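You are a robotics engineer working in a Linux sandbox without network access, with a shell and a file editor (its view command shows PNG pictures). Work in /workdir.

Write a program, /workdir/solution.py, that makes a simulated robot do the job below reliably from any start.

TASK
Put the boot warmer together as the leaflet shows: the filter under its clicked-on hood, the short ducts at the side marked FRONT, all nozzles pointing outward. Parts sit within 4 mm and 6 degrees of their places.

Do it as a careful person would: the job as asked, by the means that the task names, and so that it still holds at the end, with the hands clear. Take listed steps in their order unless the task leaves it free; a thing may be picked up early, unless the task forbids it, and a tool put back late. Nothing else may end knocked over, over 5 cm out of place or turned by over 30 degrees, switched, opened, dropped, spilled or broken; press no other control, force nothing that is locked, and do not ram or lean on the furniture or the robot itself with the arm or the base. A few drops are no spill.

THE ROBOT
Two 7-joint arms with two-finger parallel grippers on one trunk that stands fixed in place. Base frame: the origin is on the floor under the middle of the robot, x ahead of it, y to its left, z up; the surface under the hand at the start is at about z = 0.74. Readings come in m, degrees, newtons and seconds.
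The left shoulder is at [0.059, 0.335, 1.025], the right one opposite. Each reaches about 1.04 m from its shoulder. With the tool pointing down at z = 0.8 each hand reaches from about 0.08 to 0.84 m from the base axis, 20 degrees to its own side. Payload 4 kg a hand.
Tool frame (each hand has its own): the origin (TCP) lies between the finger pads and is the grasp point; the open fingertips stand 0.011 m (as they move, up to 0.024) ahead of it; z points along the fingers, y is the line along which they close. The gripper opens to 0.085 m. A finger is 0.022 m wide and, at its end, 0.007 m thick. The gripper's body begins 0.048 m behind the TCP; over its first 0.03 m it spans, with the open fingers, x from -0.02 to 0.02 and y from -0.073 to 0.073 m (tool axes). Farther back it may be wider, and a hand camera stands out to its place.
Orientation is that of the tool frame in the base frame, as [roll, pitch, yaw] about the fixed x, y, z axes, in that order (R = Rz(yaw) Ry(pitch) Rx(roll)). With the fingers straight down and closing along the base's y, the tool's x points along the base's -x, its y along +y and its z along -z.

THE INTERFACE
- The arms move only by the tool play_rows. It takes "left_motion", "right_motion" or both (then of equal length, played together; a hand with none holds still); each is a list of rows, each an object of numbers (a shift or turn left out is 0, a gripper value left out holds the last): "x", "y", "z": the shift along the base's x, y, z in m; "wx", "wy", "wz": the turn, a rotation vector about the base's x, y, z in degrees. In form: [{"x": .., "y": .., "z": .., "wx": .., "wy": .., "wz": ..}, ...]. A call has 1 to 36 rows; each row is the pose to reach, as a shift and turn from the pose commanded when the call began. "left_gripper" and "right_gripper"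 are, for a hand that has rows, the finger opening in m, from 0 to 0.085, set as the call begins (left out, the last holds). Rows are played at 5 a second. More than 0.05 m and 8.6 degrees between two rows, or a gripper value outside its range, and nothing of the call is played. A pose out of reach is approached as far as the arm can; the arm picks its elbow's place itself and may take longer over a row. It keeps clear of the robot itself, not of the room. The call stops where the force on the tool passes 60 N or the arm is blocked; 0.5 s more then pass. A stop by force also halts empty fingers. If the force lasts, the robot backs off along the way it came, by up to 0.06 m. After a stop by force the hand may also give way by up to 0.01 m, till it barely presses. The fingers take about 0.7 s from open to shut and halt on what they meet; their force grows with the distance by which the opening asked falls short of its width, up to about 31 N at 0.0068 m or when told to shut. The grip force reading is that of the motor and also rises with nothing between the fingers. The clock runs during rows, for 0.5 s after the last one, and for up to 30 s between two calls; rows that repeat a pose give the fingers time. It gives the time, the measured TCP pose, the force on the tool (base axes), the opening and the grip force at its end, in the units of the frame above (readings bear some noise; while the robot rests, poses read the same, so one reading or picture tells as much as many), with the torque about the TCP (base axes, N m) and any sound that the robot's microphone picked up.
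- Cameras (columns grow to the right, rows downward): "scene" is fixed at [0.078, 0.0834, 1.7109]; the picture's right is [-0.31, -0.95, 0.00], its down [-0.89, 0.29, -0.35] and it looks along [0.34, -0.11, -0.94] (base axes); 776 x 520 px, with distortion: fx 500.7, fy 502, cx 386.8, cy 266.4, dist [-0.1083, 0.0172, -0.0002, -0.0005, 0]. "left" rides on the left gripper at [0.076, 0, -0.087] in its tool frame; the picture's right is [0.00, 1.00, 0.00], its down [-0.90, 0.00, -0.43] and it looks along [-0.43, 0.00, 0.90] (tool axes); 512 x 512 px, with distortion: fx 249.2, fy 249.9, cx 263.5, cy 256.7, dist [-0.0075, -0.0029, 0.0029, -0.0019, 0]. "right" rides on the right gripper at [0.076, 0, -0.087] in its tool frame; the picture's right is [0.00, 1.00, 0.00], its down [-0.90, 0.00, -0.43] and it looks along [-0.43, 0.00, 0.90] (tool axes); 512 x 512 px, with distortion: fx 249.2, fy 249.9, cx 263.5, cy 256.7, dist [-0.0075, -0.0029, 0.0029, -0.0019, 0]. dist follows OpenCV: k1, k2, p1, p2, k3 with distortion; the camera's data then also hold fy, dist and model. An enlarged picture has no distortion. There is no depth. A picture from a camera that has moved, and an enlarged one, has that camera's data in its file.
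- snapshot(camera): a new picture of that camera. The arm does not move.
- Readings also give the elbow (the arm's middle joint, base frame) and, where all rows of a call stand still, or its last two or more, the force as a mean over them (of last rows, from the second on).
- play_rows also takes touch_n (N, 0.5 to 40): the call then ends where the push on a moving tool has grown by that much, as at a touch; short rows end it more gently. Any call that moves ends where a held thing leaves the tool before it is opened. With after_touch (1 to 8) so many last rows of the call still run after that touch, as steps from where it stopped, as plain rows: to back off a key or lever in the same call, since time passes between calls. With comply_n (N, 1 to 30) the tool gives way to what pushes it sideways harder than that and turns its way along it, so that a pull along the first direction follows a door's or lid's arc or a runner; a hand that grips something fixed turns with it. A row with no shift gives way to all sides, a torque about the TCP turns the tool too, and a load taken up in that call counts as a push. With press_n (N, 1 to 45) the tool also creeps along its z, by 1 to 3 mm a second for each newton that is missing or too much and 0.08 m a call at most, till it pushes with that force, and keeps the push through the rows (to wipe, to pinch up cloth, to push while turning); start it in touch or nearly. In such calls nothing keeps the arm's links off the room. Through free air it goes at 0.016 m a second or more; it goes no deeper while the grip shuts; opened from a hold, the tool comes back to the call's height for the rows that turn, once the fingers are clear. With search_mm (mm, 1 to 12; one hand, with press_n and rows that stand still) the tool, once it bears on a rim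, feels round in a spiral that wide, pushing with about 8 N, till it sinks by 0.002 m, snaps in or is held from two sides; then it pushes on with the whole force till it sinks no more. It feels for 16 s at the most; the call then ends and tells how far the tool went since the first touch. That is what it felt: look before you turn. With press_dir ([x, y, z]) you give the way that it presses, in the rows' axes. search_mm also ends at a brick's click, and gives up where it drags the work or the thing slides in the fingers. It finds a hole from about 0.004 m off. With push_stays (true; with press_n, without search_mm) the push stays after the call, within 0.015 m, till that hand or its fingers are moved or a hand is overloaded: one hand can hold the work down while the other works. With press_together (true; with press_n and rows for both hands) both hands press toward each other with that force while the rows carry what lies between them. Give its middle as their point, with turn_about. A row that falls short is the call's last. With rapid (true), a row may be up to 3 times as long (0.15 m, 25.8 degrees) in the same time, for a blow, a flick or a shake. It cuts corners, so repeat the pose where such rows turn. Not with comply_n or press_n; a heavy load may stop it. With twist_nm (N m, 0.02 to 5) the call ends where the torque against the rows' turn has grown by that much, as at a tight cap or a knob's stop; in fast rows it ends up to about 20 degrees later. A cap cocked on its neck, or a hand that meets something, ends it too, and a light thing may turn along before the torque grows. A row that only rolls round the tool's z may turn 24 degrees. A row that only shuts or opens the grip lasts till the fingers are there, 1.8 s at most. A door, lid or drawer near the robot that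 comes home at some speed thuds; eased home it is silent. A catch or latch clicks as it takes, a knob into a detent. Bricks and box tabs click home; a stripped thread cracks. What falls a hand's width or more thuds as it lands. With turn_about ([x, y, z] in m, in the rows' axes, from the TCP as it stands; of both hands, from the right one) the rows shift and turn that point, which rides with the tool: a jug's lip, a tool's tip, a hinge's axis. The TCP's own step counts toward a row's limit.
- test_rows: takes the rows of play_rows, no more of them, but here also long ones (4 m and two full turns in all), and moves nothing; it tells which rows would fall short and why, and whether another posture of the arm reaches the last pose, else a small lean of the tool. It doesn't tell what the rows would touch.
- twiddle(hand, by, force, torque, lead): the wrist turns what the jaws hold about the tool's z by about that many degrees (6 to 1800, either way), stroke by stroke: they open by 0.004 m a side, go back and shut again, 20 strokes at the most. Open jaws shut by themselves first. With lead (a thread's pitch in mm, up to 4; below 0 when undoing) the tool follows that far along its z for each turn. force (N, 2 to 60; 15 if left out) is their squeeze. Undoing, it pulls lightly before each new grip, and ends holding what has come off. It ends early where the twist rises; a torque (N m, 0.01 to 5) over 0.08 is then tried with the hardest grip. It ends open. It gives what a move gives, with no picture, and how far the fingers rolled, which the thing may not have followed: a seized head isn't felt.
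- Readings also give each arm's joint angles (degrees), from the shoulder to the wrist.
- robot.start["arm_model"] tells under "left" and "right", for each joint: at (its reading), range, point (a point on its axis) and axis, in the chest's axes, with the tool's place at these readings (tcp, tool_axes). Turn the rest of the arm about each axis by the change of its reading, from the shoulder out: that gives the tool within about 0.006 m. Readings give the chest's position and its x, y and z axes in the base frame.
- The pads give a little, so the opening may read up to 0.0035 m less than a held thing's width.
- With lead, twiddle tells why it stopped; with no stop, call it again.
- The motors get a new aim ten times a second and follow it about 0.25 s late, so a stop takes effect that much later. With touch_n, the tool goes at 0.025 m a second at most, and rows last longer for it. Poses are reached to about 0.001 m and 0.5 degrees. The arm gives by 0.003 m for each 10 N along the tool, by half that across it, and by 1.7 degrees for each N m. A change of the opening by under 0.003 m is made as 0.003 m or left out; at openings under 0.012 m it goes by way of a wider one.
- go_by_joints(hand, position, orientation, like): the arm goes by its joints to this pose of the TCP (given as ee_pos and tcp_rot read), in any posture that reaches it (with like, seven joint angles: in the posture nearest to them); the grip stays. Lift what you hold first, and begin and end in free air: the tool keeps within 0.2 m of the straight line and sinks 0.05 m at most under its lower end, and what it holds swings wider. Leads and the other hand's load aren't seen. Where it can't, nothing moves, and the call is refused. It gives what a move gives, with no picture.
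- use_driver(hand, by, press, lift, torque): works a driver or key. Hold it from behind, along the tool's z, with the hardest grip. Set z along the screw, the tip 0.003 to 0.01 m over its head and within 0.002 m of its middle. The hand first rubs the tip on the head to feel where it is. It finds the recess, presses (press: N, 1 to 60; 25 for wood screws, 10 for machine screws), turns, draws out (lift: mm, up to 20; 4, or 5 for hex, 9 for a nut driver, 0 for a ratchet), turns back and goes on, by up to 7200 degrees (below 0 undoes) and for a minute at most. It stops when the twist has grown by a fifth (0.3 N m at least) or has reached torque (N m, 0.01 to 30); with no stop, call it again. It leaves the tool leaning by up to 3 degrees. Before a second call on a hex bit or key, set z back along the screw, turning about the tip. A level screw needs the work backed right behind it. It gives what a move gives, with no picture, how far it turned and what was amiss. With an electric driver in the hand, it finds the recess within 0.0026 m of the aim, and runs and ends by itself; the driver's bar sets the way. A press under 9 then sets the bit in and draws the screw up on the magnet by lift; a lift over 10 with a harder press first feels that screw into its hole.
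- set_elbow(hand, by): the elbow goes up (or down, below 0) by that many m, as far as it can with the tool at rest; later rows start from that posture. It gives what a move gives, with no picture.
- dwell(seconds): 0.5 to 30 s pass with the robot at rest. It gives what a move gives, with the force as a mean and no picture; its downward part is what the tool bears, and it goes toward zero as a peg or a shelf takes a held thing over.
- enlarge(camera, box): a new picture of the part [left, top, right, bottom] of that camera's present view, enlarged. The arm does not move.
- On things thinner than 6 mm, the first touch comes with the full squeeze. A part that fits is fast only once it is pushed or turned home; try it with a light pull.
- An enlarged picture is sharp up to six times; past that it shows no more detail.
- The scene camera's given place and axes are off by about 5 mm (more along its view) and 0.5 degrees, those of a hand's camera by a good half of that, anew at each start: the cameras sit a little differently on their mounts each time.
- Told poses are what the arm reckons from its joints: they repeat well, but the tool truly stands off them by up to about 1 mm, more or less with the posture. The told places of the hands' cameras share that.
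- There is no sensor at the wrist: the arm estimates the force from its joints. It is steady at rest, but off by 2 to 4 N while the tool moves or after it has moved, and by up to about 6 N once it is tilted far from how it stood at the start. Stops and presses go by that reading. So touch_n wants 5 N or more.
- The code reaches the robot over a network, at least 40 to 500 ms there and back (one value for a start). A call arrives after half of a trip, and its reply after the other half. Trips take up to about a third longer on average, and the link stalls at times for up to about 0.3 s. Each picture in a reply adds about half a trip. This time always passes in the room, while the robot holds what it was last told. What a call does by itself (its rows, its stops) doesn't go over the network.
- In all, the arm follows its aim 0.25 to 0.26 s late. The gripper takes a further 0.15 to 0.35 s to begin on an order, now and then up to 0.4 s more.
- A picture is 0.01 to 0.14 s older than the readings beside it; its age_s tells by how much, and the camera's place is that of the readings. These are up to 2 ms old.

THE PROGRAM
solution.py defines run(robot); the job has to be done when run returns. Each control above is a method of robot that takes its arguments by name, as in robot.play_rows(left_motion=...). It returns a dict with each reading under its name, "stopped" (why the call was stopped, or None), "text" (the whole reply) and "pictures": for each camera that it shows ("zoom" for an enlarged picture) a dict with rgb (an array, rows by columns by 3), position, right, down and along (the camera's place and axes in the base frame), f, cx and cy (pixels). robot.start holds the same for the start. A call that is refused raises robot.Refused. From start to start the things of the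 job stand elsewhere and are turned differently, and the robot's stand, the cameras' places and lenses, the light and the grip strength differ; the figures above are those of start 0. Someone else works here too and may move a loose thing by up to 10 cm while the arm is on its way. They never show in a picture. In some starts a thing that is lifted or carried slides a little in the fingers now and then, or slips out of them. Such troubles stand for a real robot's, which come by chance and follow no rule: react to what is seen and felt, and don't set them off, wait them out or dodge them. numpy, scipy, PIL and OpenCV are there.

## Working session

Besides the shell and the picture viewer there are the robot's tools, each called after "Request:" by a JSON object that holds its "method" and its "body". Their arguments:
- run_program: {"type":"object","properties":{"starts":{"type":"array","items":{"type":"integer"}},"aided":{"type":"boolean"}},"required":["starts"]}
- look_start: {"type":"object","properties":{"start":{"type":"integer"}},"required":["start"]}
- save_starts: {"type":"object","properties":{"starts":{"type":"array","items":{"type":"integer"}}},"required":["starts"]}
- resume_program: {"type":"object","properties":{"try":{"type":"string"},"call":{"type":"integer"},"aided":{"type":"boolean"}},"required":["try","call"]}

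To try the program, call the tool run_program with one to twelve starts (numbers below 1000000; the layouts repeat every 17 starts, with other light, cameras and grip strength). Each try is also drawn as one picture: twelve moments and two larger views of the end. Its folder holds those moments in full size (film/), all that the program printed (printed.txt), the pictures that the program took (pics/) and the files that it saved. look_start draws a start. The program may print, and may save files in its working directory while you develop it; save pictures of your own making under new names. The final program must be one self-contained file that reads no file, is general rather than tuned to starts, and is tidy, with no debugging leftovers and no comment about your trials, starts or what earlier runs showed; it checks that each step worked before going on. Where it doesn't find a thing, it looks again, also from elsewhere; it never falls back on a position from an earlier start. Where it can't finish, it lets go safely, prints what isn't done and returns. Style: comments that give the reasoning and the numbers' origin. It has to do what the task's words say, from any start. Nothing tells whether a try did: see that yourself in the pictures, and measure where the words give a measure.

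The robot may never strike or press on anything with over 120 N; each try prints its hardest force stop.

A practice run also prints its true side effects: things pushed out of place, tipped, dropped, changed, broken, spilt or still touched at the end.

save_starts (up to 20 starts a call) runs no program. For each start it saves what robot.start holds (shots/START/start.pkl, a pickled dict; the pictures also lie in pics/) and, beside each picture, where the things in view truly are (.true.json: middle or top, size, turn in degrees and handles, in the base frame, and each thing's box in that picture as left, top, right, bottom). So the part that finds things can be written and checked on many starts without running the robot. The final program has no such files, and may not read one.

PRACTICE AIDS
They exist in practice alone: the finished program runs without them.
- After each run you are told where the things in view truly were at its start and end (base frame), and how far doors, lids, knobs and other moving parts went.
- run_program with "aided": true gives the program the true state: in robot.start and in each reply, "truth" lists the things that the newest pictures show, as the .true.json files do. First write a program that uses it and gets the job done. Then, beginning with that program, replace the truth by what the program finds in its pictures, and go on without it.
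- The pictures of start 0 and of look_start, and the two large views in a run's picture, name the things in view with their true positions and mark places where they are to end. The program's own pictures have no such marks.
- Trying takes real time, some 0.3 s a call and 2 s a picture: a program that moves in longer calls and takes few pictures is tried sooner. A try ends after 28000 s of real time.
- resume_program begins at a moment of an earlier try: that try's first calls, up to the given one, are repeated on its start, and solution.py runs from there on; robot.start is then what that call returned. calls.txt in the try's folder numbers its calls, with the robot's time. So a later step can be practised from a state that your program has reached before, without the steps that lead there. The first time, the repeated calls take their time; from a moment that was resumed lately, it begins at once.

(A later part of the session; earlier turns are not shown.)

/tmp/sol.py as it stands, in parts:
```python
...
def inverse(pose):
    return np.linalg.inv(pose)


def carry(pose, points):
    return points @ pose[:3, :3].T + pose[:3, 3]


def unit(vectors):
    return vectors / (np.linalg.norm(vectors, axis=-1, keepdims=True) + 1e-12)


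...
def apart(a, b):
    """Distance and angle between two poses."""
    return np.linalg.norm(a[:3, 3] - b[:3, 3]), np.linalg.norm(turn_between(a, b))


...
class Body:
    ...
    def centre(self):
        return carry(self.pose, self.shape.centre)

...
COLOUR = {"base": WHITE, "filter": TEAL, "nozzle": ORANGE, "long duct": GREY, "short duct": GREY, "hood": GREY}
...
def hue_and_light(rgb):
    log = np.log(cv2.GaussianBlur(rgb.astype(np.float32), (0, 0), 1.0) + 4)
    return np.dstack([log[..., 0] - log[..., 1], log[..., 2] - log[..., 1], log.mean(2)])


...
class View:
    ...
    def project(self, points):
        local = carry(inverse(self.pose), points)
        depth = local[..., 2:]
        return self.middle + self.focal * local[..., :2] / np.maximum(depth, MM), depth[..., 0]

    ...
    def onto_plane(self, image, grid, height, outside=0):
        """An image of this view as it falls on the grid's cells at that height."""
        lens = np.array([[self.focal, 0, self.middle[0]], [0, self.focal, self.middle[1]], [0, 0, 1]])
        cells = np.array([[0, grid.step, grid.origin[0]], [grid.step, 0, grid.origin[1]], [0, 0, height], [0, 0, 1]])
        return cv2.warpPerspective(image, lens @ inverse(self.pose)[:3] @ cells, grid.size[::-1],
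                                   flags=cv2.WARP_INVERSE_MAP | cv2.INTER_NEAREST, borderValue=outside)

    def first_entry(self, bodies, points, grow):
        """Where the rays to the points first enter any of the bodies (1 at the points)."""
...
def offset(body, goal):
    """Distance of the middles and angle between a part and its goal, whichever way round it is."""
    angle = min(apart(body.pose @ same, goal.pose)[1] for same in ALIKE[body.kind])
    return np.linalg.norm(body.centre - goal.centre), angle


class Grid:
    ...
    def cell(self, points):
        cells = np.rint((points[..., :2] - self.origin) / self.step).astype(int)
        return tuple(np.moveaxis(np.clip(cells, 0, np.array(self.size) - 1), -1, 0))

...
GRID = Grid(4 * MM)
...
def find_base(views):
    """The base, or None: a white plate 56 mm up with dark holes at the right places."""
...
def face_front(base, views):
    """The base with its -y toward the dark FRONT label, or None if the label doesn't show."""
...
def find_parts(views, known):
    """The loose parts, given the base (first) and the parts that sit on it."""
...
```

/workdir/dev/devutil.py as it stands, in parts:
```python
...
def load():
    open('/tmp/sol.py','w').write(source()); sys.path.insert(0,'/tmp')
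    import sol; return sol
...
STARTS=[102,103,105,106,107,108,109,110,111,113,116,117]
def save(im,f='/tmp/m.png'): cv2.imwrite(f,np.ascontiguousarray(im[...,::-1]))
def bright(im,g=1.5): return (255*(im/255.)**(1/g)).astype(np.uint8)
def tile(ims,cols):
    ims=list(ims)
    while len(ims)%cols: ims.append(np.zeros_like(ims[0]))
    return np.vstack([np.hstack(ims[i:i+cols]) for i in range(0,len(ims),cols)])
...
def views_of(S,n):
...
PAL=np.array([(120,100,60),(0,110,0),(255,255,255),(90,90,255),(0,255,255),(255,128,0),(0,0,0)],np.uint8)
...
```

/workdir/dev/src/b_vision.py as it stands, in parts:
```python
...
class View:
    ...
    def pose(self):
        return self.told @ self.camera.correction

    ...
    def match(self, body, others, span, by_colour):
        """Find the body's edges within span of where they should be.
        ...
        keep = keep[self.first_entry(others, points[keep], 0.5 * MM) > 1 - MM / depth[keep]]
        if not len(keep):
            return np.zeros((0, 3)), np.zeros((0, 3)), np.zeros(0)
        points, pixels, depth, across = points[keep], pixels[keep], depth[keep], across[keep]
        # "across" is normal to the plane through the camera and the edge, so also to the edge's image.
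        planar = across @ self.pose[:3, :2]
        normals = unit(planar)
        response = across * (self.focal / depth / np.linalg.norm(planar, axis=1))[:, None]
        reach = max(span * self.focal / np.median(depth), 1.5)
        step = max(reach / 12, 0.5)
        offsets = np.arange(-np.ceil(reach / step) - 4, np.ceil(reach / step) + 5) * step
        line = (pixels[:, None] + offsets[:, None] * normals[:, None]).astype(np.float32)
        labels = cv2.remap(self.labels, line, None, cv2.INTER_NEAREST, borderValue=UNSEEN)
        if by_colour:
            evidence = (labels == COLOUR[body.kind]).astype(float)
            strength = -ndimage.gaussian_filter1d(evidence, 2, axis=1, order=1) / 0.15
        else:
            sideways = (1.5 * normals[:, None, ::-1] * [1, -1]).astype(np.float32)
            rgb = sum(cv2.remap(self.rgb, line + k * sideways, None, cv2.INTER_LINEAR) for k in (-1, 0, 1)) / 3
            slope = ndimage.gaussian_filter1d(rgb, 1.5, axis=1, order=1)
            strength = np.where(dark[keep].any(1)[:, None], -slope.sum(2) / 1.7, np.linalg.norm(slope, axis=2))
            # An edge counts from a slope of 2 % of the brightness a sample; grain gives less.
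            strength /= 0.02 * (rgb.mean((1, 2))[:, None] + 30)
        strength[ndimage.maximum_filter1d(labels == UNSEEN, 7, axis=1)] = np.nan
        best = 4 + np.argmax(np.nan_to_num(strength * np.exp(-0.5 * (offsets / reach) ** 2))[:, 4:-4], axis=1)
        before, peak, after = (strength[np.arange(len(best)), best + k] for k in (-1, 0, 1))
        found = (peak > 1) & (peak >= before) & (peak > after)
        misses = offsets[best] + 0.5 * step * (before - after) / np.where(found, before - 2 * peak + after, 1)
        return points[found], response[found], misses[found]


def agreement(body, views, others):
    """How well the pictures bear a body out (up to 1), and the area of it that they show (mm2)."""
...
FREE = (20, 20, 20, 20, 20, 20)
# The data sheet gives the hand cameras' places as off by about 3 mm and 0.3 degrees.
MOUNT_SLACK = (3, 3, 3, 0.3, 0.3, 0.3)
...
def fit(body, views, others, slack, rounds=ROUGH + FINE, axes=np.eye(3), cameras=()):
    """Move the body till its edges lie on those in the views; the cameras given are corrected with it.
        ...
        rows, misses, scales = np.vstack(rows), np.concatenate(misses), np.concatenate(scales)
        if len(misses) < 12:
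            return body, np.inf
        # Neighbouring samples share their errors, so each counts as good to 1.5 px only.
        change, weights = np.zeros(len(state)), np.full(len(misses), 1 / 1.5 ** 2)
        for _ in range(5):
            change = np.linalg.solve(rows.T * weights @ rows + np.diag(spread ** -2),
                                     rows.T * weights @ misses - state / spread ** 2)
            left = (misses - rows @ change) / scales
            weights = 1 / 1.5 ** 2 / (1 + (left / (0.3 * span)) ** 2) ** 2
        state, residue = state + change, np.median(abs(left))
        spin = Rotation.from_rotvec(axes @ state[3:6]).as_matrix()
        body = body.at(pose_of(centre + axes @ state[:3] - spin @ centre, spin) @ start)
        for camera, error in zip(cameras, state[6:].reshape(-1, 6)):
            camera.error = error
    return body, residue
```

View /tmp/m.png

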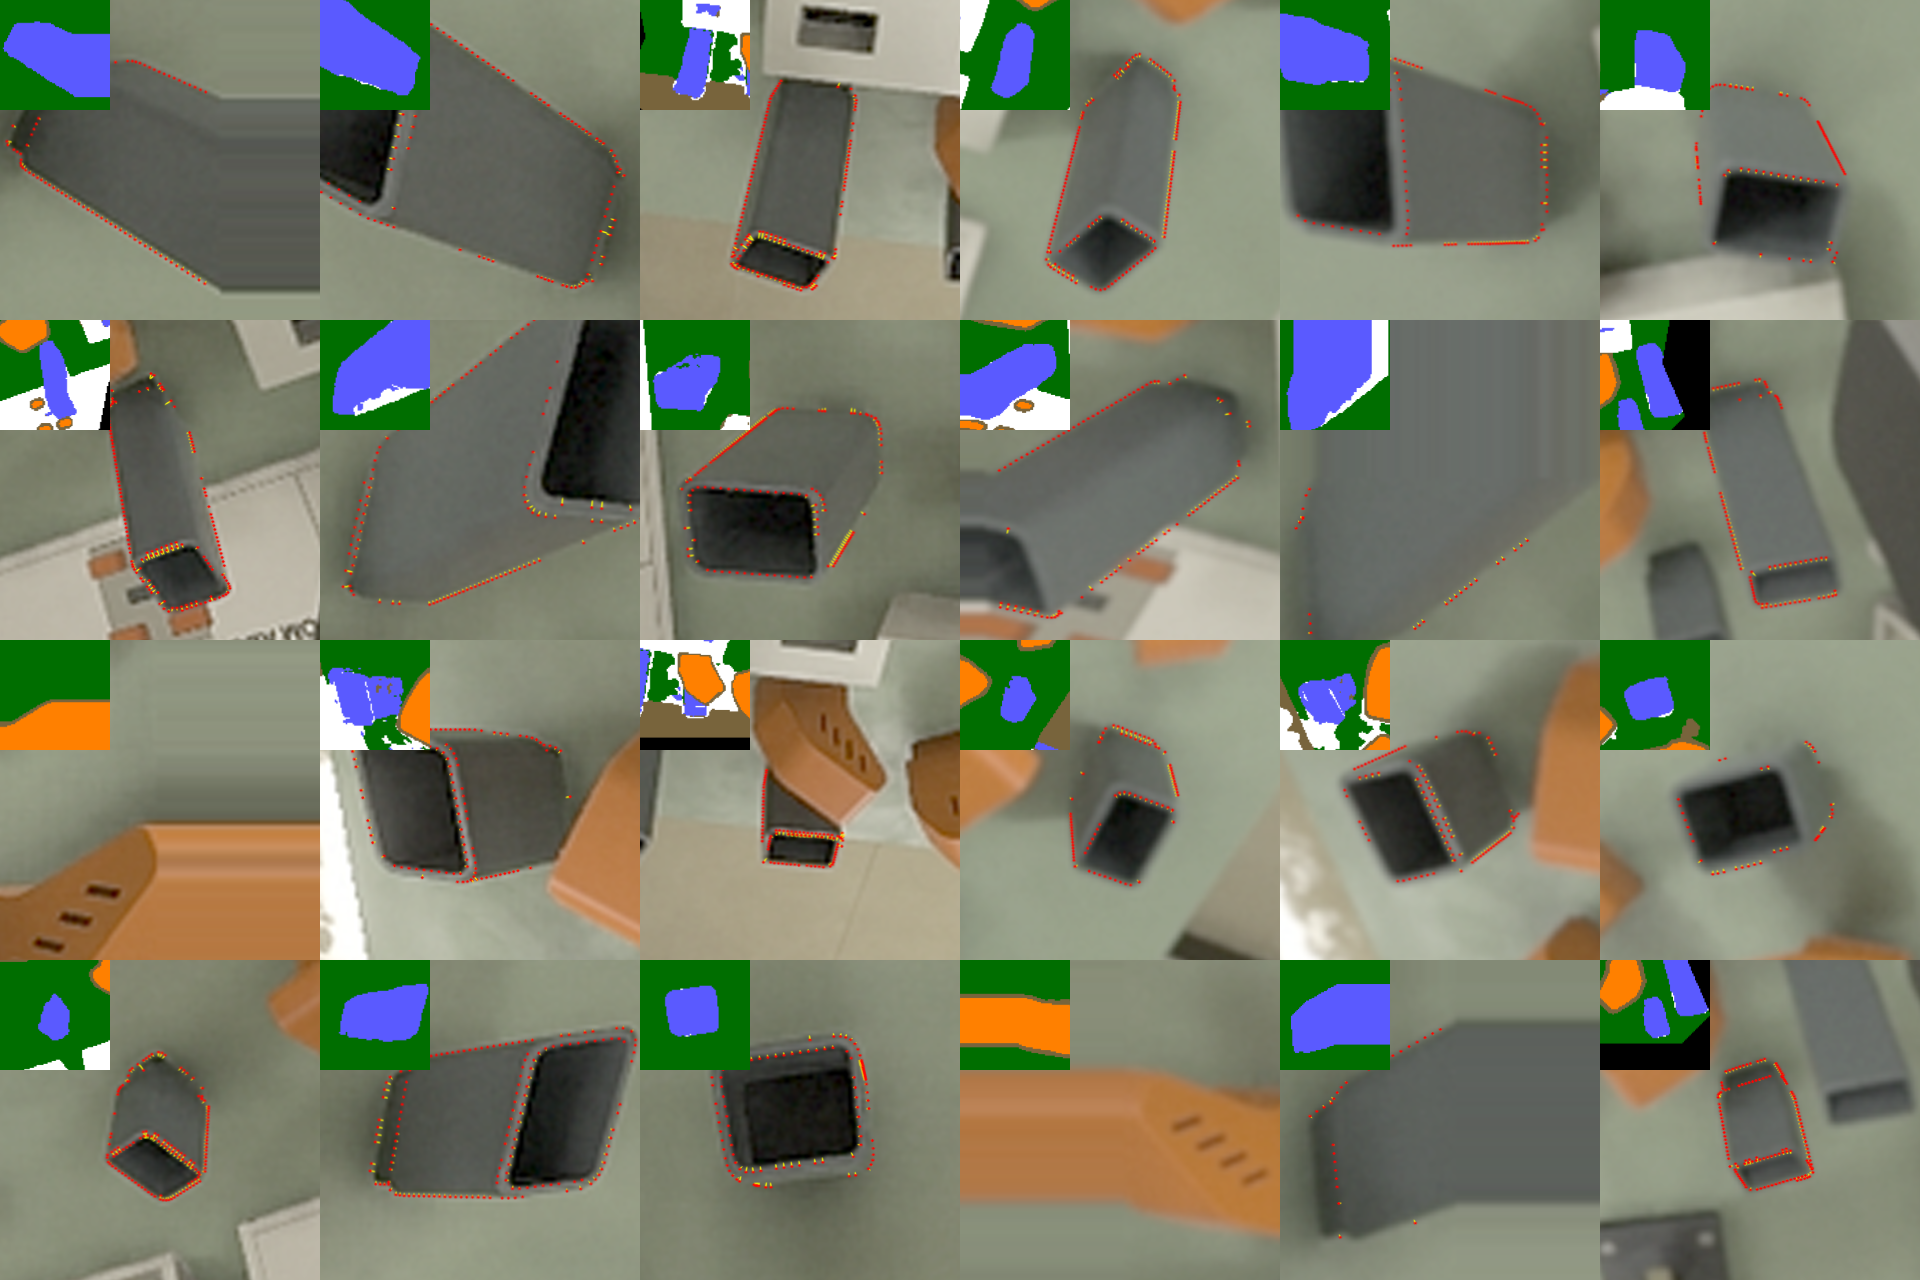

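```bash
cd /workdir/dev && python3 - <<'E'
s=open('src/b_vision.py').read()
s=s.replace("""            left = (misses - rows @ change) / scales
            weights = 1 / 1.5 ** 2 / (1 + (left / (0.3 * span)) ** 2) ** 2
        state, residue = state + change, np.median(abs(left))""","""            left = misses - rows @ change
            weights = 1 / 1.5 ** 2 / (1 + (left / np.maximum(0.4 * span * scales, 4 if by_colour else 1)) ** 2) ** 2
        state, residue = state + change, np.median(abs(left) / scales)""")
s=s.replace("of 2 % of the brightness","of 1 % of the brightness").replace("strength /= 0.02 *","strength /= 0.01 *").replace("np.median(depth), 1.5)","np.median(depth), 2)")
open('src/b_vision.py','w').write(s)
E
cat > t4.py <<'E'
from devutil import *
S=load()
np.set_printoptions(suppress=True,precision=2,linewidth=200)
# residual (mm) by edge group, and per-view pose of base after calibration
G={}
for n in STARTS:
    W,C,cams,B=views_of(S,n)
    tb=[b for b in B if b.kind=='base'][0]; oth=[b for b in B if b is not tb]
    base,res=S.fit(tb,C,oth,S.STANDING,[(8,False),(6,False),(4,False),(2,False)]+S.FINE,cameras=list(cams.values()))
    s=''
    for v in C:
        b,_=S.fit(base,[v],oth,(20,20,20,.05,.05,20),S.FINE); s+=str((b.centre-base.centre)*1e3)
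        p,r,m=v.match(base,oth,1e-3,False); l=S.carry(S.inverse(base.pose),p)*1e3; mm=m/np.linalg.norm(r,axis=1)*1e3
        sight=S.unit(v.pose[:3,3]-p)@base.pose[:3,:3]; d=S.unit(r)@base.pose[:3,:3]
        for q,e,si,di in zip(l,mm,sight,d):
            top=q[2]>55.9; outer=abs(q[0])>99.7 or abs(q[1])>77.7
            ax=0 if abs(di[0])>abs(di[1]) else 1
            wall=(si[ax]*di[ax]>0)
            k=('outer' if outer else 'slot' if abs(q[0])<10 else 'sock', 'top' if top else 'bot' if q[2]<.1 else 'side','xy'[ax],'wall' if wall else 'sil') 
            G.setdefault(k,[]).append(e)
    print(n,s)
for k in sorted(G): print(k,len(G[k]),np.percentile(G[k],[25,50,75]))
E
python3 t4.py
```

```text
102 [ 0.49  0.09 -0.52][ 0.12  0.24 -0.3 ][-0.13  0.15 -0.19][ 0.24 -0.47 -0.64][-0.19  0.17 -0.02][ 0.43 -0.07 -0.03]
103 [ 0.14  0.1  -0.16][-0.04  0.03  0.08][ 0.03  0.04 -0.1 ][ 0.18 -0.23 -0.41][-0.04  0.04 -0.03][0.04 0.05 0.1 ]
105 [ 0.23 -0.1   0.07][0.07 0.05 0.02][-0.18 -0.36  0.29][-0.08 -0.09  0.01][-0.18  0.12  0.23][0.15 0.18 0.18]
106 [ 1.96 -0.11  0.66][ 0.05 -0.04  0.1 ][-0.05  0.08 -0.11][-0.02 -0.02  0.04][-0.06  0.06  0.16][0.21 0.39 0.48]
107 [-0.5  -0.05  0.57][-0.11 -0.13  0.15][ 0.1  -0.16  0.21][0.15 0.37 0.24][0.08 0.03 0.21][-0.05 -0.15 -0.26]
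108 [ 0.14 -0.04 -0.04][ 0.12  0.09 -0.09][-0.08  0.05 -0.06][-0.08 -0.02 -0.1 ][ 0.02  0.06 -0.1 ][ 0.01 -0.73 -0.64]
109 [ 0.28  0.43 -0.66][-0.13 -0.06 -0.41][ 0.1   0.29 -0.3 ][ 0.35 -0.17 -0.49][ 0.08 -0.09 -0.14][-0.06 -0.26 -0.29]
110 [-0.06 -0.08  0.08][ 0.02 -0.08  0.26][-0.05  0.05 -0.07][-0.16  0.2   0.27][0.05 0.05 0.2 ][-0.06  0.06  0.07]
111 [ 0.11  0.06 -0.12][ 0.08  0.08 -0.19][-0.05  0.59 -0.68][-0.02 -0.17 -0.19][-0.05  0.04  0.07][-0.05 -0.58 -0.69]
113 [-0.17 -0.22  0.29][ 0.05 -0.02  0.25][-0.08 -0.02 -0.01][-0.16  0.31  0.4 ][0.04 0.09 0.54][-0.1  -0.02 -0.1 ]
116 [-0.07  0.29 -0.13][-0.01 -0.01 -0.62][ 0.1   0.41 -0.42][ 0.37 -0.55 -0.79][-0.05 -0.03 -0.43][ 0.04 -0.46 -0.47]
117 [ 0.22 -0.06 -0.07][-0.04 -0.    0.36][ 0.07 -0.7   0.71][-0.14  0.11  0.2 ][-0.03  0.11  0.32][0.   0.12 0.11]
('outer', 'bot', 'x', 'wall') 595 [-0.46 -0.08  0.04]
('outer', 'bot', 'y', 'wall') 743 [-0.54 -0.22  0.04]
('outer', 'side', 'x', 'sil') 184 [-0.33 -0.01  0.1 ]
('outer', 'side', 'x', 'wall') 213 [-0.29 -0.04  0.14]
('outer', 'side', 'y', 'sil') 313 [-0.23 -0.13  0.03]
('outer', 'side', 'y', 'wall') 326 [-0.24 -0.18 -0.  ]
('outer', 'top', 'x', 'sil') 4326 [-0.09 -0.02  0.04]
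('outer', 'top', 'x', 'wall') 894 [-0.17 -0.01  0.1 ]
('outer', 'top', 'y', 'sil') 5452 [-0.07  0.    0.08]
('outer', 'top', 'y', 'wall') 1288 [-0.03  0.06  0.18]
('slot', 'top', 'x', 'sil') 1053 [-0.07  0.03  0.13]
('slot', 'top', 'x', 'wall') 1081 [-0.13 -0.05  0.03]
('slot', 'top', 'y', 'sil') 175 [-0.12 -0.03  0.06]
('slot', 'top', 'y', 'wall') 411 [-0.22 -0.05  0.05]
('sock', 'top', 'x', 'sil') 2818 [-0.    0.07  0.2 ]
('sock', 'top', 'x', 'wall') 3012 [-0.07  0.01  0.09]
('sock', 'top', 'y', 'sil') 1765 [-0.01  0.11  0.26]
('sock', 'top', 'y', 'wall') 1970 [-0.19 -0.05  0.06]
```

```bash
cd /workdir/dev && cat > t5.py <<'E'
from devutil import *
S=load()
np.set_printoptions(suppress=True,precision=2,linewidth=200)
out=[]
for n in STARTS:
    W,C,cams,B=views_of(S,n); cl=list(cams.values())
    tb=[b for b in B if b.kind=='base'][0]; oth=[b for b in B if b is not tb]
    base,res=S.fit(tb,C,oth,S.STANDING,[(8,False),(6,False),(4,False),(2,False)]+S.FINE,cameras=cl)
    Bs=[base]+[S.fit(b,W,[o for o in B if o is not b],S.STANDING,[(2.5,False)]+S.FINE)[0] for b in oth]
    rows=[];ms=[];N=3*len(Bs)+2*10
    for v in W+C:
        for i,b in enumerate(Bs):
            p,r,m=v.match(b,[o for o in Bs if o is not b],2e-3,False)
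            if not len(p): continue
            R=np.zeros((len(m),N)); R[:,3*i:3*i+2]=r[:,:2]*1e-3; R[:,3*i+2]=np.cross(p-b.centre,r)[:,2]*np.pi/180
            k=3*len(Bs)+10*cl.index(v.camera); e=v.pose
            R[:,k:k+6]=-np.c_[r@e[:3,:3],np.cross(p-e[:3,3],r)@e[:3,:3]]*S.IN_SI
            uv=v.project(p)[0]-v.middle; nn=S.unit(r@e[:3,:2]); rad=(uv*nn).sum(1)
            R[:,k+6]=rad*.01; R[:,k+7]=rad*((uv/v.focal)**2).sum(1)*.01
            R[:,k+8:k+10]=nn*v.focal/245
            sc=1 if v in W else .6
            rows.append(R*sc); ms.append(m*sc)
    R=np.vstack(rows); m=np.concatenate(ms); w=np.ones(len(m))
    for it in range(10):
        x=np.linalg.solve(R.T*w@R+np.eye(N)*.01,R.T*w@m); l=m-R@x; w=1/(1+(l/.7)**2)**2
    for j,c in enumerate(cl):
        k=3*len(Bs)+10*j; o=np.r_[c.error/S.IN_SI+x[k:k+6],x[k+6:k+10]]; out.append(o); print(n,o,np.median(abs(m)).round(2),np.median(abs(l)).round(2))
print(np.mean(out,0),np.std(out,0))
E
python3 t5.py
```

```text
102 [-1.35  1.56 -1.77 -0.04 -0.1  -0.08  0.75  0.23  0.44  0.4 ] 0.28 0.25
102 [-0.74  0.88 -5.06  0.13  0.11 -0.07  0.14 -0.12  0.64  0.64] 0.28 0.25
103 [-1.82  2.44  0.41 -0.13 -0.09  0.15  0.71  0.04  0.09  1.2 ] 0.23 0.23
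103 [ 1.17 -1.44  2.94 -0.06 -0.03 -0.21  0.13 -0.02  0.1   0.26] 0.23 0.23
105 [-0.33  1.01 -1.79 -0.12  0.04 -0.19  0.21 -0.08  0.37  0.11] 0.26 0.25
105 [ 2.59 -0.32 -1.48  0.26 -0.07  0.05  0.07 -0.08  0.42  0.44] 0.26 0.25
106 [-1.07  3.73 -4.46 -0.36  0.28  0.12  0.21 -0.    0.23  0.41] 0.24 0.25
106 [ 3.65 -1.93  1.34 -0.22 -0.25 -0.05 -0.26 -0.2   0.77  0.18] 0.24 0.25
107 [-0.93  2.32 -6.06 -0.21 -0.16  0.21 -0.04  0.01 -0.24  0.66] 0.24 0.24
107 [ 2.25  3.68 -8.71 -0.04 -0.21 -0.11  0.57  0.02 -0.52  0.72] 0.24 0.24
108 [ 1.89  3.8  -6.15  0.05 -0.02 -0.12  0.5  -0.01 -0.02  1.33] 0.24 0.24
108 [-0.36 -1.85 -3.19 -0.31  0.19 -0.14  0.7  -0.06  0.26  1.73] 0.24 0.24
109 [ 1.69  1.21 -7.78  0.04  0.19 -0.48  0.53  0.02 -0.5   0.98] 0.24 0.24
109 [ 2.14  2.56 -6.64 -0.3  -0.2  -0.03  0.3   0.08 -0.2   0.2 ] 0.24 0.24
110 [ 2.94  0.73 -7.44 -0.09 -0.32 -0.15  0.34  0.08 -0.29  0.94] 0.23 0.23
110 [ 0.93  2.66 -7.47  0.13  0.08  0.25 -0.22 -0.1   0.02  0.26] 0.23 0.23
111 [-0.19  2.26  0.73 -0.57  0.13 -0.05  0.52  0.01  0.    1.34] 0.24 0.24
111 [ 0.69 -0.5  -6.26 -0.31 -0.23 -0.29  0.2  -0.11  0.11  1.04] 0.24 0.24
113 [-1.55 -0.31 -3.16 -0.31 -0.22  0.01 -0.13  0.12 -0.13  0.14] 0.22 0.22
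113 [-1.47  2.19 -3.27 -0.06  0.09 -0.39  0.06 -0.02  0.    0.49] 0.22 0.22
116 [-0.64 -0.54 -4.71  0.04  0.19  0.1   0.52  0.02  0.3   0.8 ] 0.32 0.28
116 [ 0.98 -2.38 -2.4   0.05 -0.18  0.1   0.34  0.02 -0.39  1.07] 0.32 0.28
117 [-2.52  1.01 -0.39  0.13 -0.4  -0.57  0.16  0.08 -0.41  0.37] 0.23 0.23
117 [ 0.14 -1.21 -3.19 -0.16 -0.2  -0.16  0.09 -0.07  0.24  0.06] 0.23 0.23
[ 0.34  0.9  -3.58 -0.1  -0.06 -0.09  0.27 -0.01  0.05  0.66] [1.65 1.85 3.11 0.19 0.18 0.2  0.28 0.09 0.34 0.45]
```

```bash
cd /workdir/dev && sed -i 's/^MOUNT_SLACK = .*/MOUNT_SLACK = (2.5, 2.5, 5, 0.3, 0.3, 0.3)/; s/as off by about 3 mm and 0.3 degrees\./as off by about 3 mm (more along the view) and 0.3 degrees./' src/b_vision.py && cat > t2.py <<'E'
from devutil import *
import time
from multiprocessing import Pool
S=load(); cv2.setNumThreads(1)
np.set_printoptions(suppress=True,precision=2,linewidth=200)
def one(n):
    W,C,cams,B=views_of(S,n); t0=time.time()
    tb=[b for b in B if b.kind=='base'][0]
    base=S.find_base(W)
    base,res=S.fit(base,C,[],S.STANDING,[(6,False),(4,False),(2,False)]+S.FINE,cameras=list(cams.values()))
    base=S.face_front(base,W+C); t1=time.time()
    P=S.find_parts(W,[base]); s=f'{n} {S.apart(base.pose,tb.pose)[1]:.0f} {len(P)}'
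    for p in P:
        t=min([b for b in B if b.kind==p.kind],key=lambda b:np.linalg.norm(b.centre-p.centre)); d,a=S.offset(p,t)
        s+=f" {p.kind[:2]}:{d*1e3:.1f}/{a:.0f}/{S.agreement(p,W,[base]+[q for q in P if q is not p])[0]:.2f}"+('!!' if d>.003 or a>5 else '')
    return s+f' t {time.time()-t1:.1f}'
with Pool(2) as p:
    for s in p.imap(one,[int(a) for a in sys.argv[1:]] or STARTS): print(s)
E
OMP_NUM_THREADS=1 python3 t2.py
```

```text
102 0 10 no:0.5/1/0.95 no:1.1/1/0.93 no:0.5/0/0.90 no:0.6/1/0.97 fi:1.1/0/0.95 sh:1.0/0/0.89 lo:0.7/0/0.96 lo:0.5/1/0.90 sh:0.6/0/0.93 ho:0.6/0/0.87 t 4.2
103 0 10 no:0.9/1/0.92 no:1.1/0/0.95 no:1.1/0/0.97 no:0.7/1/0.98 fi:0.1/0/0.98 lo:1.2/61/0.80!! sh:1.0/0/0.92 lo:5.2/9/0.89!! sh:0.4/5/0.79!! ho:0.8/0/0.88 t 4.3
105 0 10 no:0.9/1/0.94 no:1.7/1/0.95 no:1.3/0/0.95 no:1.6/0/0.96 fi:1.3/1/0.95 lo:1.3/1/0.83 lo:2.3/73/0.70!! sh:1.6/1/0.89 sh:2.4/1/0.83 ho:1.2/0/0.86 t 4.6
106 0 10 no:0.6/0/0.96 no:0.4/0/0.91 no:0.8/0/0.96 no:0.7/1/0.94 fi:1.1/0/0.95 sh:1.2/3/0.88 lo:1.2/0/0.90 sh:0.3/0/0.90 lo:0.6/3/0.92 ho:1.0/0/0.86 t 4.1
107 0 10 no:1.3/1/0.95 no:0.3/0/0.94 no:1.0/0/0.95 no:4.8/34/0.78!! fi:0.6/1/0.92 lo:1.6/0/0.88 ho:0.8/0/0.86 sh:1.5/1/0.90 lo:1.6/2/0.85 sh:1.8/3/0.80 t 4.4
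108 0 9 no:0.9/0/0.94 no:1.4/0/0.95 no:1.0/0/0.96 no:0.3/0/0.94 fi:0.7/0/0.91 lo:1.7/1/0.73 sh:0.5/3/0.89 lo:0.6/1/0.91 ho:2.0/173/0.76!! t 14.0
109 0 10 no:0.8/0/0.96 no:0.6/0/0.94 no:1.1/1/0.96 no:0.5/1/0.95 fi:1.0/0/0.95 sh:0.7/4/0.91 lo:0.6/0/0.92 sh:0.3/1/0.91 lo:1.5/2/0.93 ho:0.6/0/0.91 t 4.1
110 0 9 no:0.9/0/0.97 no:0.7/1/0.96 no:1.0/1/0.96 no:0.4/0/0.96 fi:1.1/0/0.91 sh:0.6/0/0.85 lo:0.7/0/0.94 sh:0.7/2/0.71 ho:1.2/1/0.89 t 12.4
111 0 10 no:0.6/1/0.96 no:1.8/0/0.95 no:0.5/0/0.95 no:1.4/1/0.97 fi:0.5/1/0.96 lo:0.7/2/0.88 lo:0.8/0/0.86 sh:0.3/0/0.90 ho:0.8/0/0.88 sh:5.6/172/0.78!! t 4.3
113 0 10 no:0.7/1/0.95 no:0.3/0/0.95 no:1.1/1/0.95 no:1.5/1/0.97 fi:0.5/0/0.96 lo:1.1/2/0.88 lo:1.3/3/0.92 ho:0.9/1/0.93 sh:0.7/0/0.92 sh:1.7/1/0.90 t 4.3
116 0 10 no:0.9/1/0.96 no:1.0/0/0.92 no:1.1/0/0.92 no:0.7/0/0.91 fi:0.1/1/0.94 sh:2.8/16/0.85!! lo:1.0/179/0.82!! lo:2.7/11/0.92!! ho:0.5/0/0.91 sh:8.9/172/0.86!! t 9.7
117 0 10 no:0.7/1/0.95 no:1.3/0/0.93 no:0.9/0/0.98 no:1.2/0/0.96 fi:0.4/0/0.96 lo:4.5/179/0.88!! sh:1.2/0/0.87 lo:1.1/0/0.89 sh:2.7/57/0.70!! ho:0.6/0/0.80 t 4.3
```

```bash
cd /workdir/dev && cat > t6.py <<'E'
from devutil import *
S=load()
ims=[]
for n in map(int,sys.argv[1:]):
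    W,C,cams,B=views_of(S,n)
    base=S.find_base(W); base,res=S.fit(base,C,[],S.STANDING,[(6,False),(4,False),(2,False)]+S.FINE,cameras=list(cams.values()))
    for b in B: 
        if S.COLOUR[b.kind]==S.GREY: print(n,b.kind,b.centre.round(2),np.round(S.agreement(b,W,[o for o in B if o is not b]),2),[np.round(S.agreement(b,[v],[o for o in B if o is not b])[0],2).item() for v in W])
    for v in W: ims.append(np.vstack([bright(v.rgb)[:380],PAL[v.labels][:380]]))
im=tile(ims,6); save(cv2.resize(im,None,fx=.65,fy=.65,interpolation=cv2.INTER_AREA))
E
python3 t6.py 108 110 116
```

```text
108 long duct [0.48 0.04 0.8 ] [7.80000e-01 2.62003e+04] [0.95, 0.66, 0.59, 0.92, 0.61, 0.88]
108 long duct [ 0.54 -0.26  0.8 ] [9.100000e-01 2.999179e+04] [0.83, 0.95, 0.87, 0.96, 0.93, 0.9]
108 short duct [0.44 0.14 0.77] [6.900000e-01 1.182904e+04] [0.0, 0.73, 0.29, 0.87, 0.57, 0.81]
108 short duct [ 0.55 -0.38  0.77] [8.900000e-01 1.254764e+04] [0.88, 0.93, 1.0, 0.0, 0.88, 0.71]
108 hood [ 0.26 -0.12  0.75] [7.40000e-01 9.85157e+03] [0.91, 0.69, 0.67, 0.87, 0.75, 0.64]
110 long duct [0.52 0.04 0.8 ] [9.300000e-01 2.456314e+04] [0.94, 0.96, 0.92, 0.94, 0.95, 0.84]
110 long duct [ 0.57 -0.26  0.8 ] [8.800000e-01 3.090063e+04] [0.88, 0.91, 0.79, 0.91, 0.86, 0.91]
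110 short duct [0.56 0.16 0.77] [8.500000e-01 1.578189e+04] [0.0, 0.89, 0.84, 0.74, 0.8, 1.0]
110 short duct [ 0.59 -0.36  0.77] [8.7000e-01 1.4152e+04] [0.78, 0.92, 1.0, 0.85, 0.89, 0.67]
110 hood [ 0.36 -0.29  0.75] [8.400000e-01 1.345136e+04] [0.96, 0.81, 0.85, 0.85, 0.83, 0.75]
116 long duct [0.66 0.18 0.8 ] [8.500000e-01 2.892235e+04] [0.9, 0.85, 0.92, 0.9, 0.84, 0.57]
116 long duct [ 0.76 -0.04  0.8 ] [8.900000e-01 1.727037e+04] [0.91, 0.91, 0.9, 0.89, 0.0, 0.06]
116 short duct [0.54 0.29 0.77] [8.600000e-01 1.429877e+04] [0.92, 0.91, 0.85, 0.8, 0.89, 0.85]
116 short duct [ 0.83 -0.08  0.77] [8.80000e-01 5.48173e+03] [0.92, 0.0, 0.86, 0.32, 0.0, 0.0]
116 hood [ 0.47 -0.01  0.75] [9.000000e-01 1.218528e+04] [0.98, 0.81, 0.94, 0.92, 0.87, 0.83]
```

View /tmp/m.png

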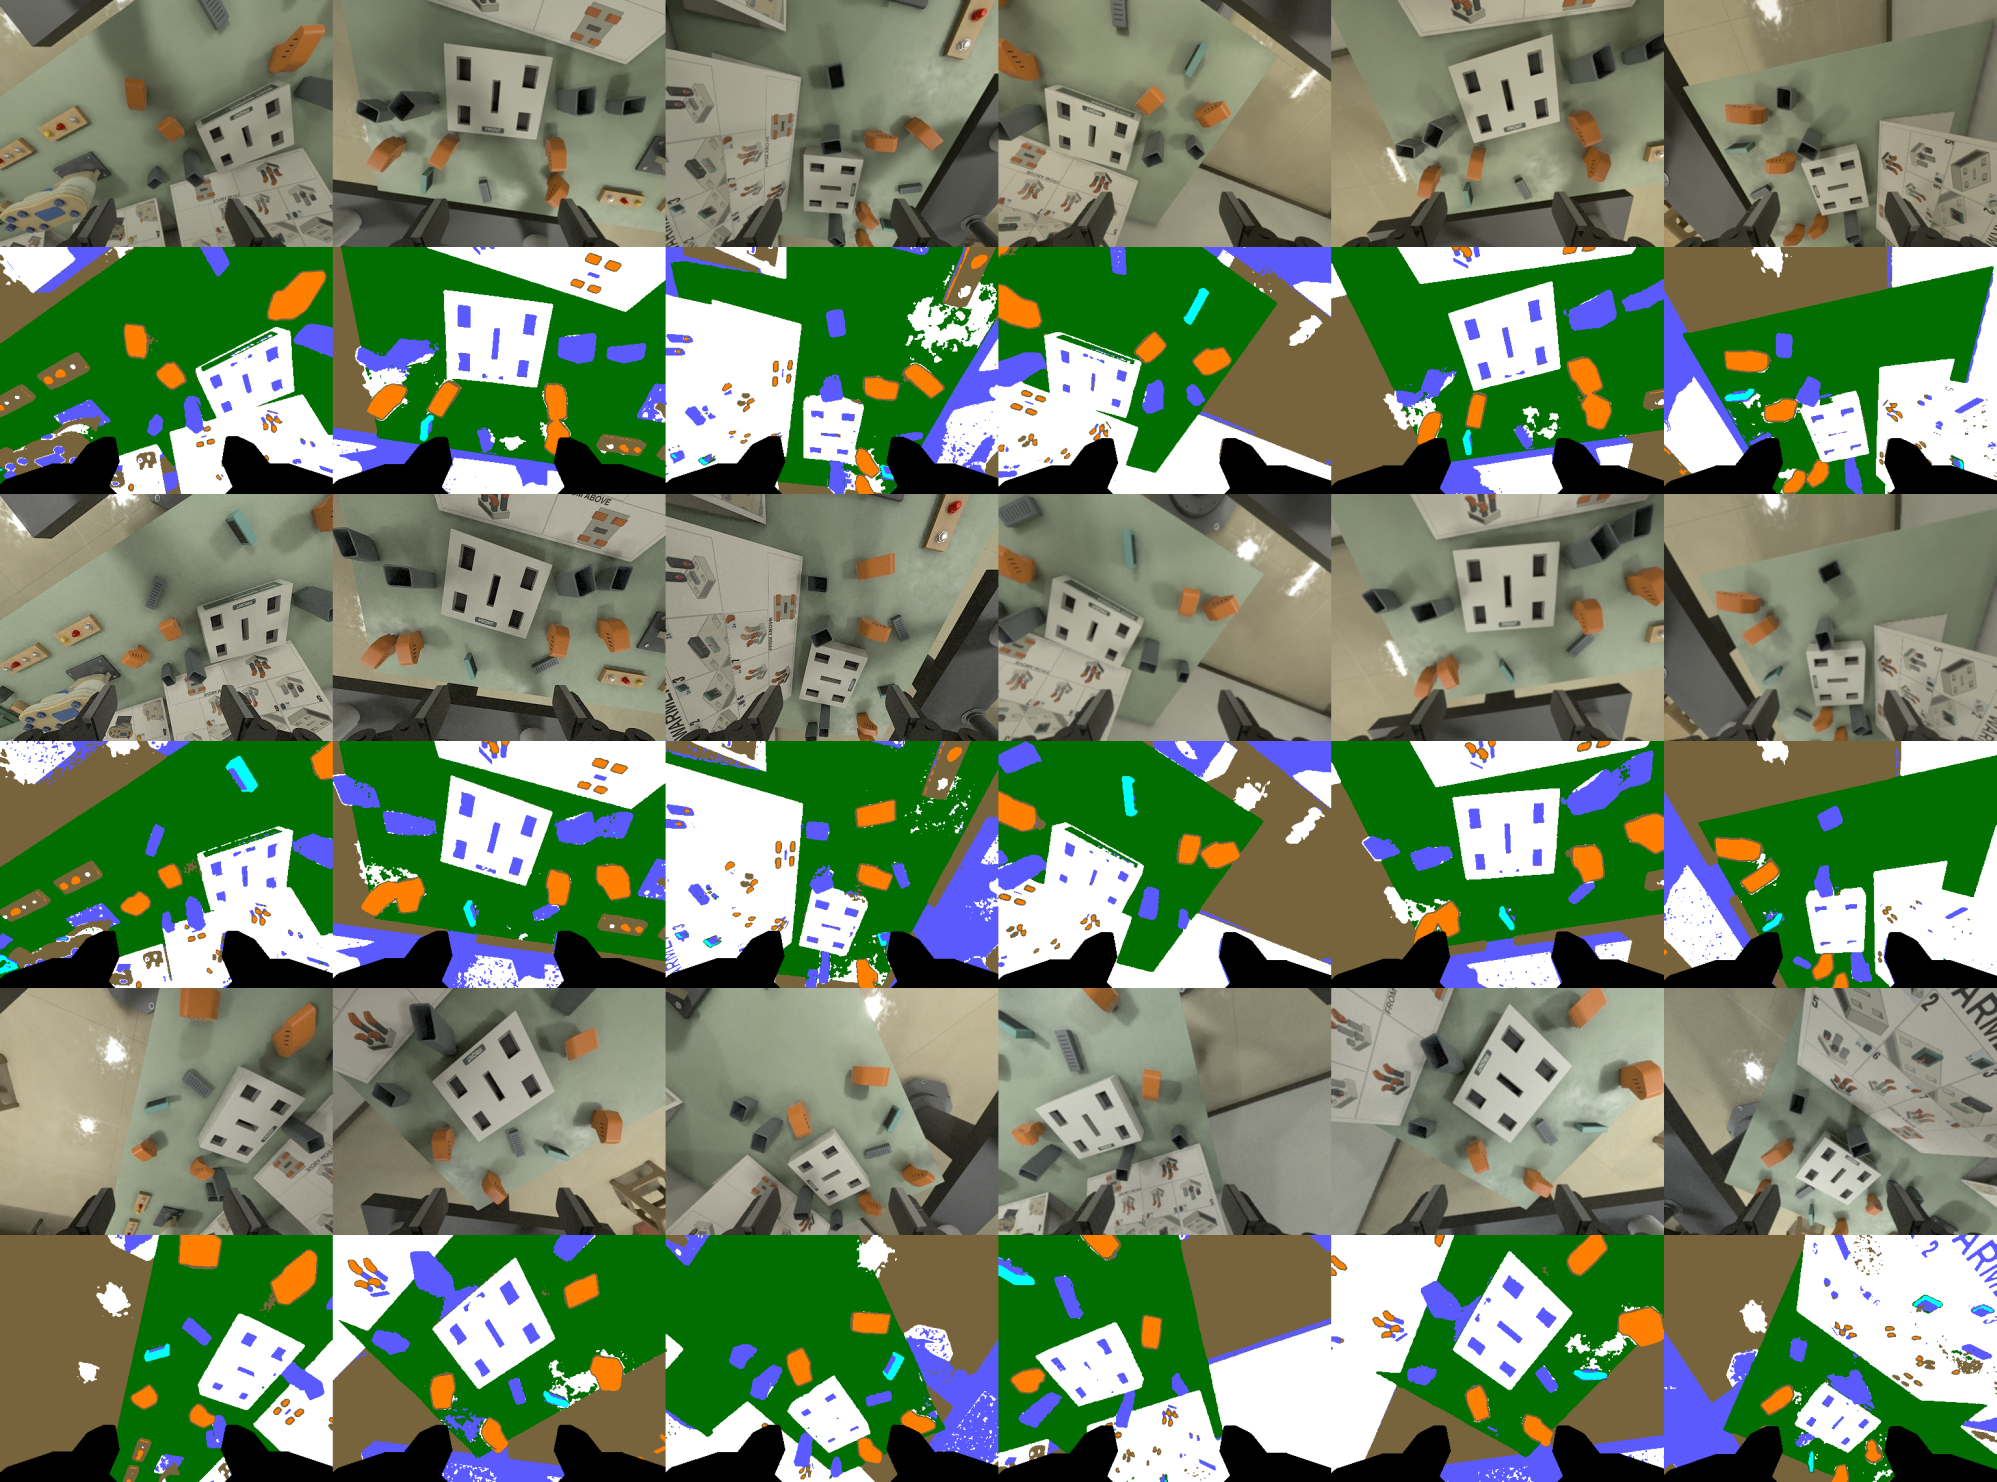

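```bash
cd /workdir/dev && cat > lvq.py <<'E'
from devutil import *
from scipy import ndimage
S=load()
np.set_printoptions(suppress=True,precision=3,linewidth=200)
F=[];L=[]
for n in STARTS:
    W,C,cams,B=views_of(S,n); cl=list(cams.values())
    tb=[b for b in B if b.kind=='base'][0]; oth=[b for b in B if b is not tb]
    base,res=S.fit(tb,C,oth,S.STANDING,[(8,False),(6,False),(4,False),(2,False)]+S.FINE,cameras=cl)
    Bs=[base]+oth
    lab=np.array([v.onto_plane(v.labels,S.GRID,.74,S.UNSEEN) for v in W]); tab=((lab==S.TABLE).sum(0)>=2)
    tab=ndimage.binary_erosion(ndimage.binary_closing(tab,iterations=2),iterations=2)
    for v in W+C:
        f=S.hue_and_light(v.rgb)-v.camera.table
        yy,xx=np.mgrid[2:512:4,2:512:4]; px=np.c_[xx.ravel(),yy.ravel()]; f=f[px[:,1],px[:,0]]; un=v.labels[px[:,1],px[:,0]]==S.UNSEEN
        P=S.carry(v.pose,np.c_[(px-v.middle)/v.focal,np.ones(len(px))]); o=v.pose[:3,3]
        core=np.array([v.first_entry([b],P,-.002) for b in Bs]); big=np.array([v.first_entry([b],P,.003) for b in Bs])
        halo=v.first_entry(oth,P,.025)
        y=np.full(len(px),-1)
        for i,b in enumerate(Bs):
            m=np.isfinite(core[i])&(np.delete(big,i,0).min(0)>core[i]); y[m]=S.COLOUR[b.kind]
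            if b.kind in('base','filter','nozzle'): y[m&(f[:,2]<-.8)]=-1
        g=o+(P-o)*((.74-o[2])/(P[:,2]-o[2]))[:,None]
        y[np.isinf(big.min(0))&np.isfinite(halo)&tab[S.GRID.cell(g)]]=S.TABLE
        y[un]=-1; F.append(f[y>=0]); L.append(y[y>=0])
F=np.vstack(F);L=np.concatenate(L); np.savez('/tmp/pix.npz',F=F,L=L); print(np.bincount(L))
E
python3 lvq.py; cat > lvq2.py <<'E'
import numpy as np,cv2
d=np.load('/tmp/pix.npz');F,L=d['F'],d['L']
COL={1:(0,160,0),2:(255,255,255),3:(255,90,90),4:(255,255,0),5:(0,128,255)}
ims=[]
for lo,hi in((.2,2),(-.1,.2),(-.4,-.1),(-.6,-.4),(-.8,-.6),(-1,-.8),(-1.3,-1),(-2,-1.3)):
    im=np.zeros((450,450,3),np.uint8); i=np.flatnonzero((F[:,2]>lo)&(F[:,2]<=hi)); i=np.random.permutation(i)[:40000]
    for a in np.arange(-.2,.35,.05): cv2.line(im,(int(a*900+180),0),(int(a*900+180),449),(60,60,60) if abs(a)>.01 else (130,130,130)); cv2.line(im,(0,int(-a*900+300)),(449,int(-a*900+300)),(60,60,60) if abs(a)>.01 else (130,130,130))
    im[np.clip((-F[i,1]*900+300).astype(int),0,449),np.clip((F[i,0]*900+180).astype(int),0,449)]=np.array([COL[k] for k in L[i]])
    cv2.putText(im,f'{lo}..{hi} n={np.bincount(L[(F[:,2]>lo)&(F[:,2]<=hi)],minlength=6)[1:4]}',(5,15),0,.5,(0,255,255)); ims.append(im)
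cv2.imwrite('/tmp/m.png',np.vstack([np.hstack(ims[:4]),np.hstack(ims[4:])]))
E
python3 lvq2.py
```

```text
[     0 277884 470460  69560   4451  26643]
```

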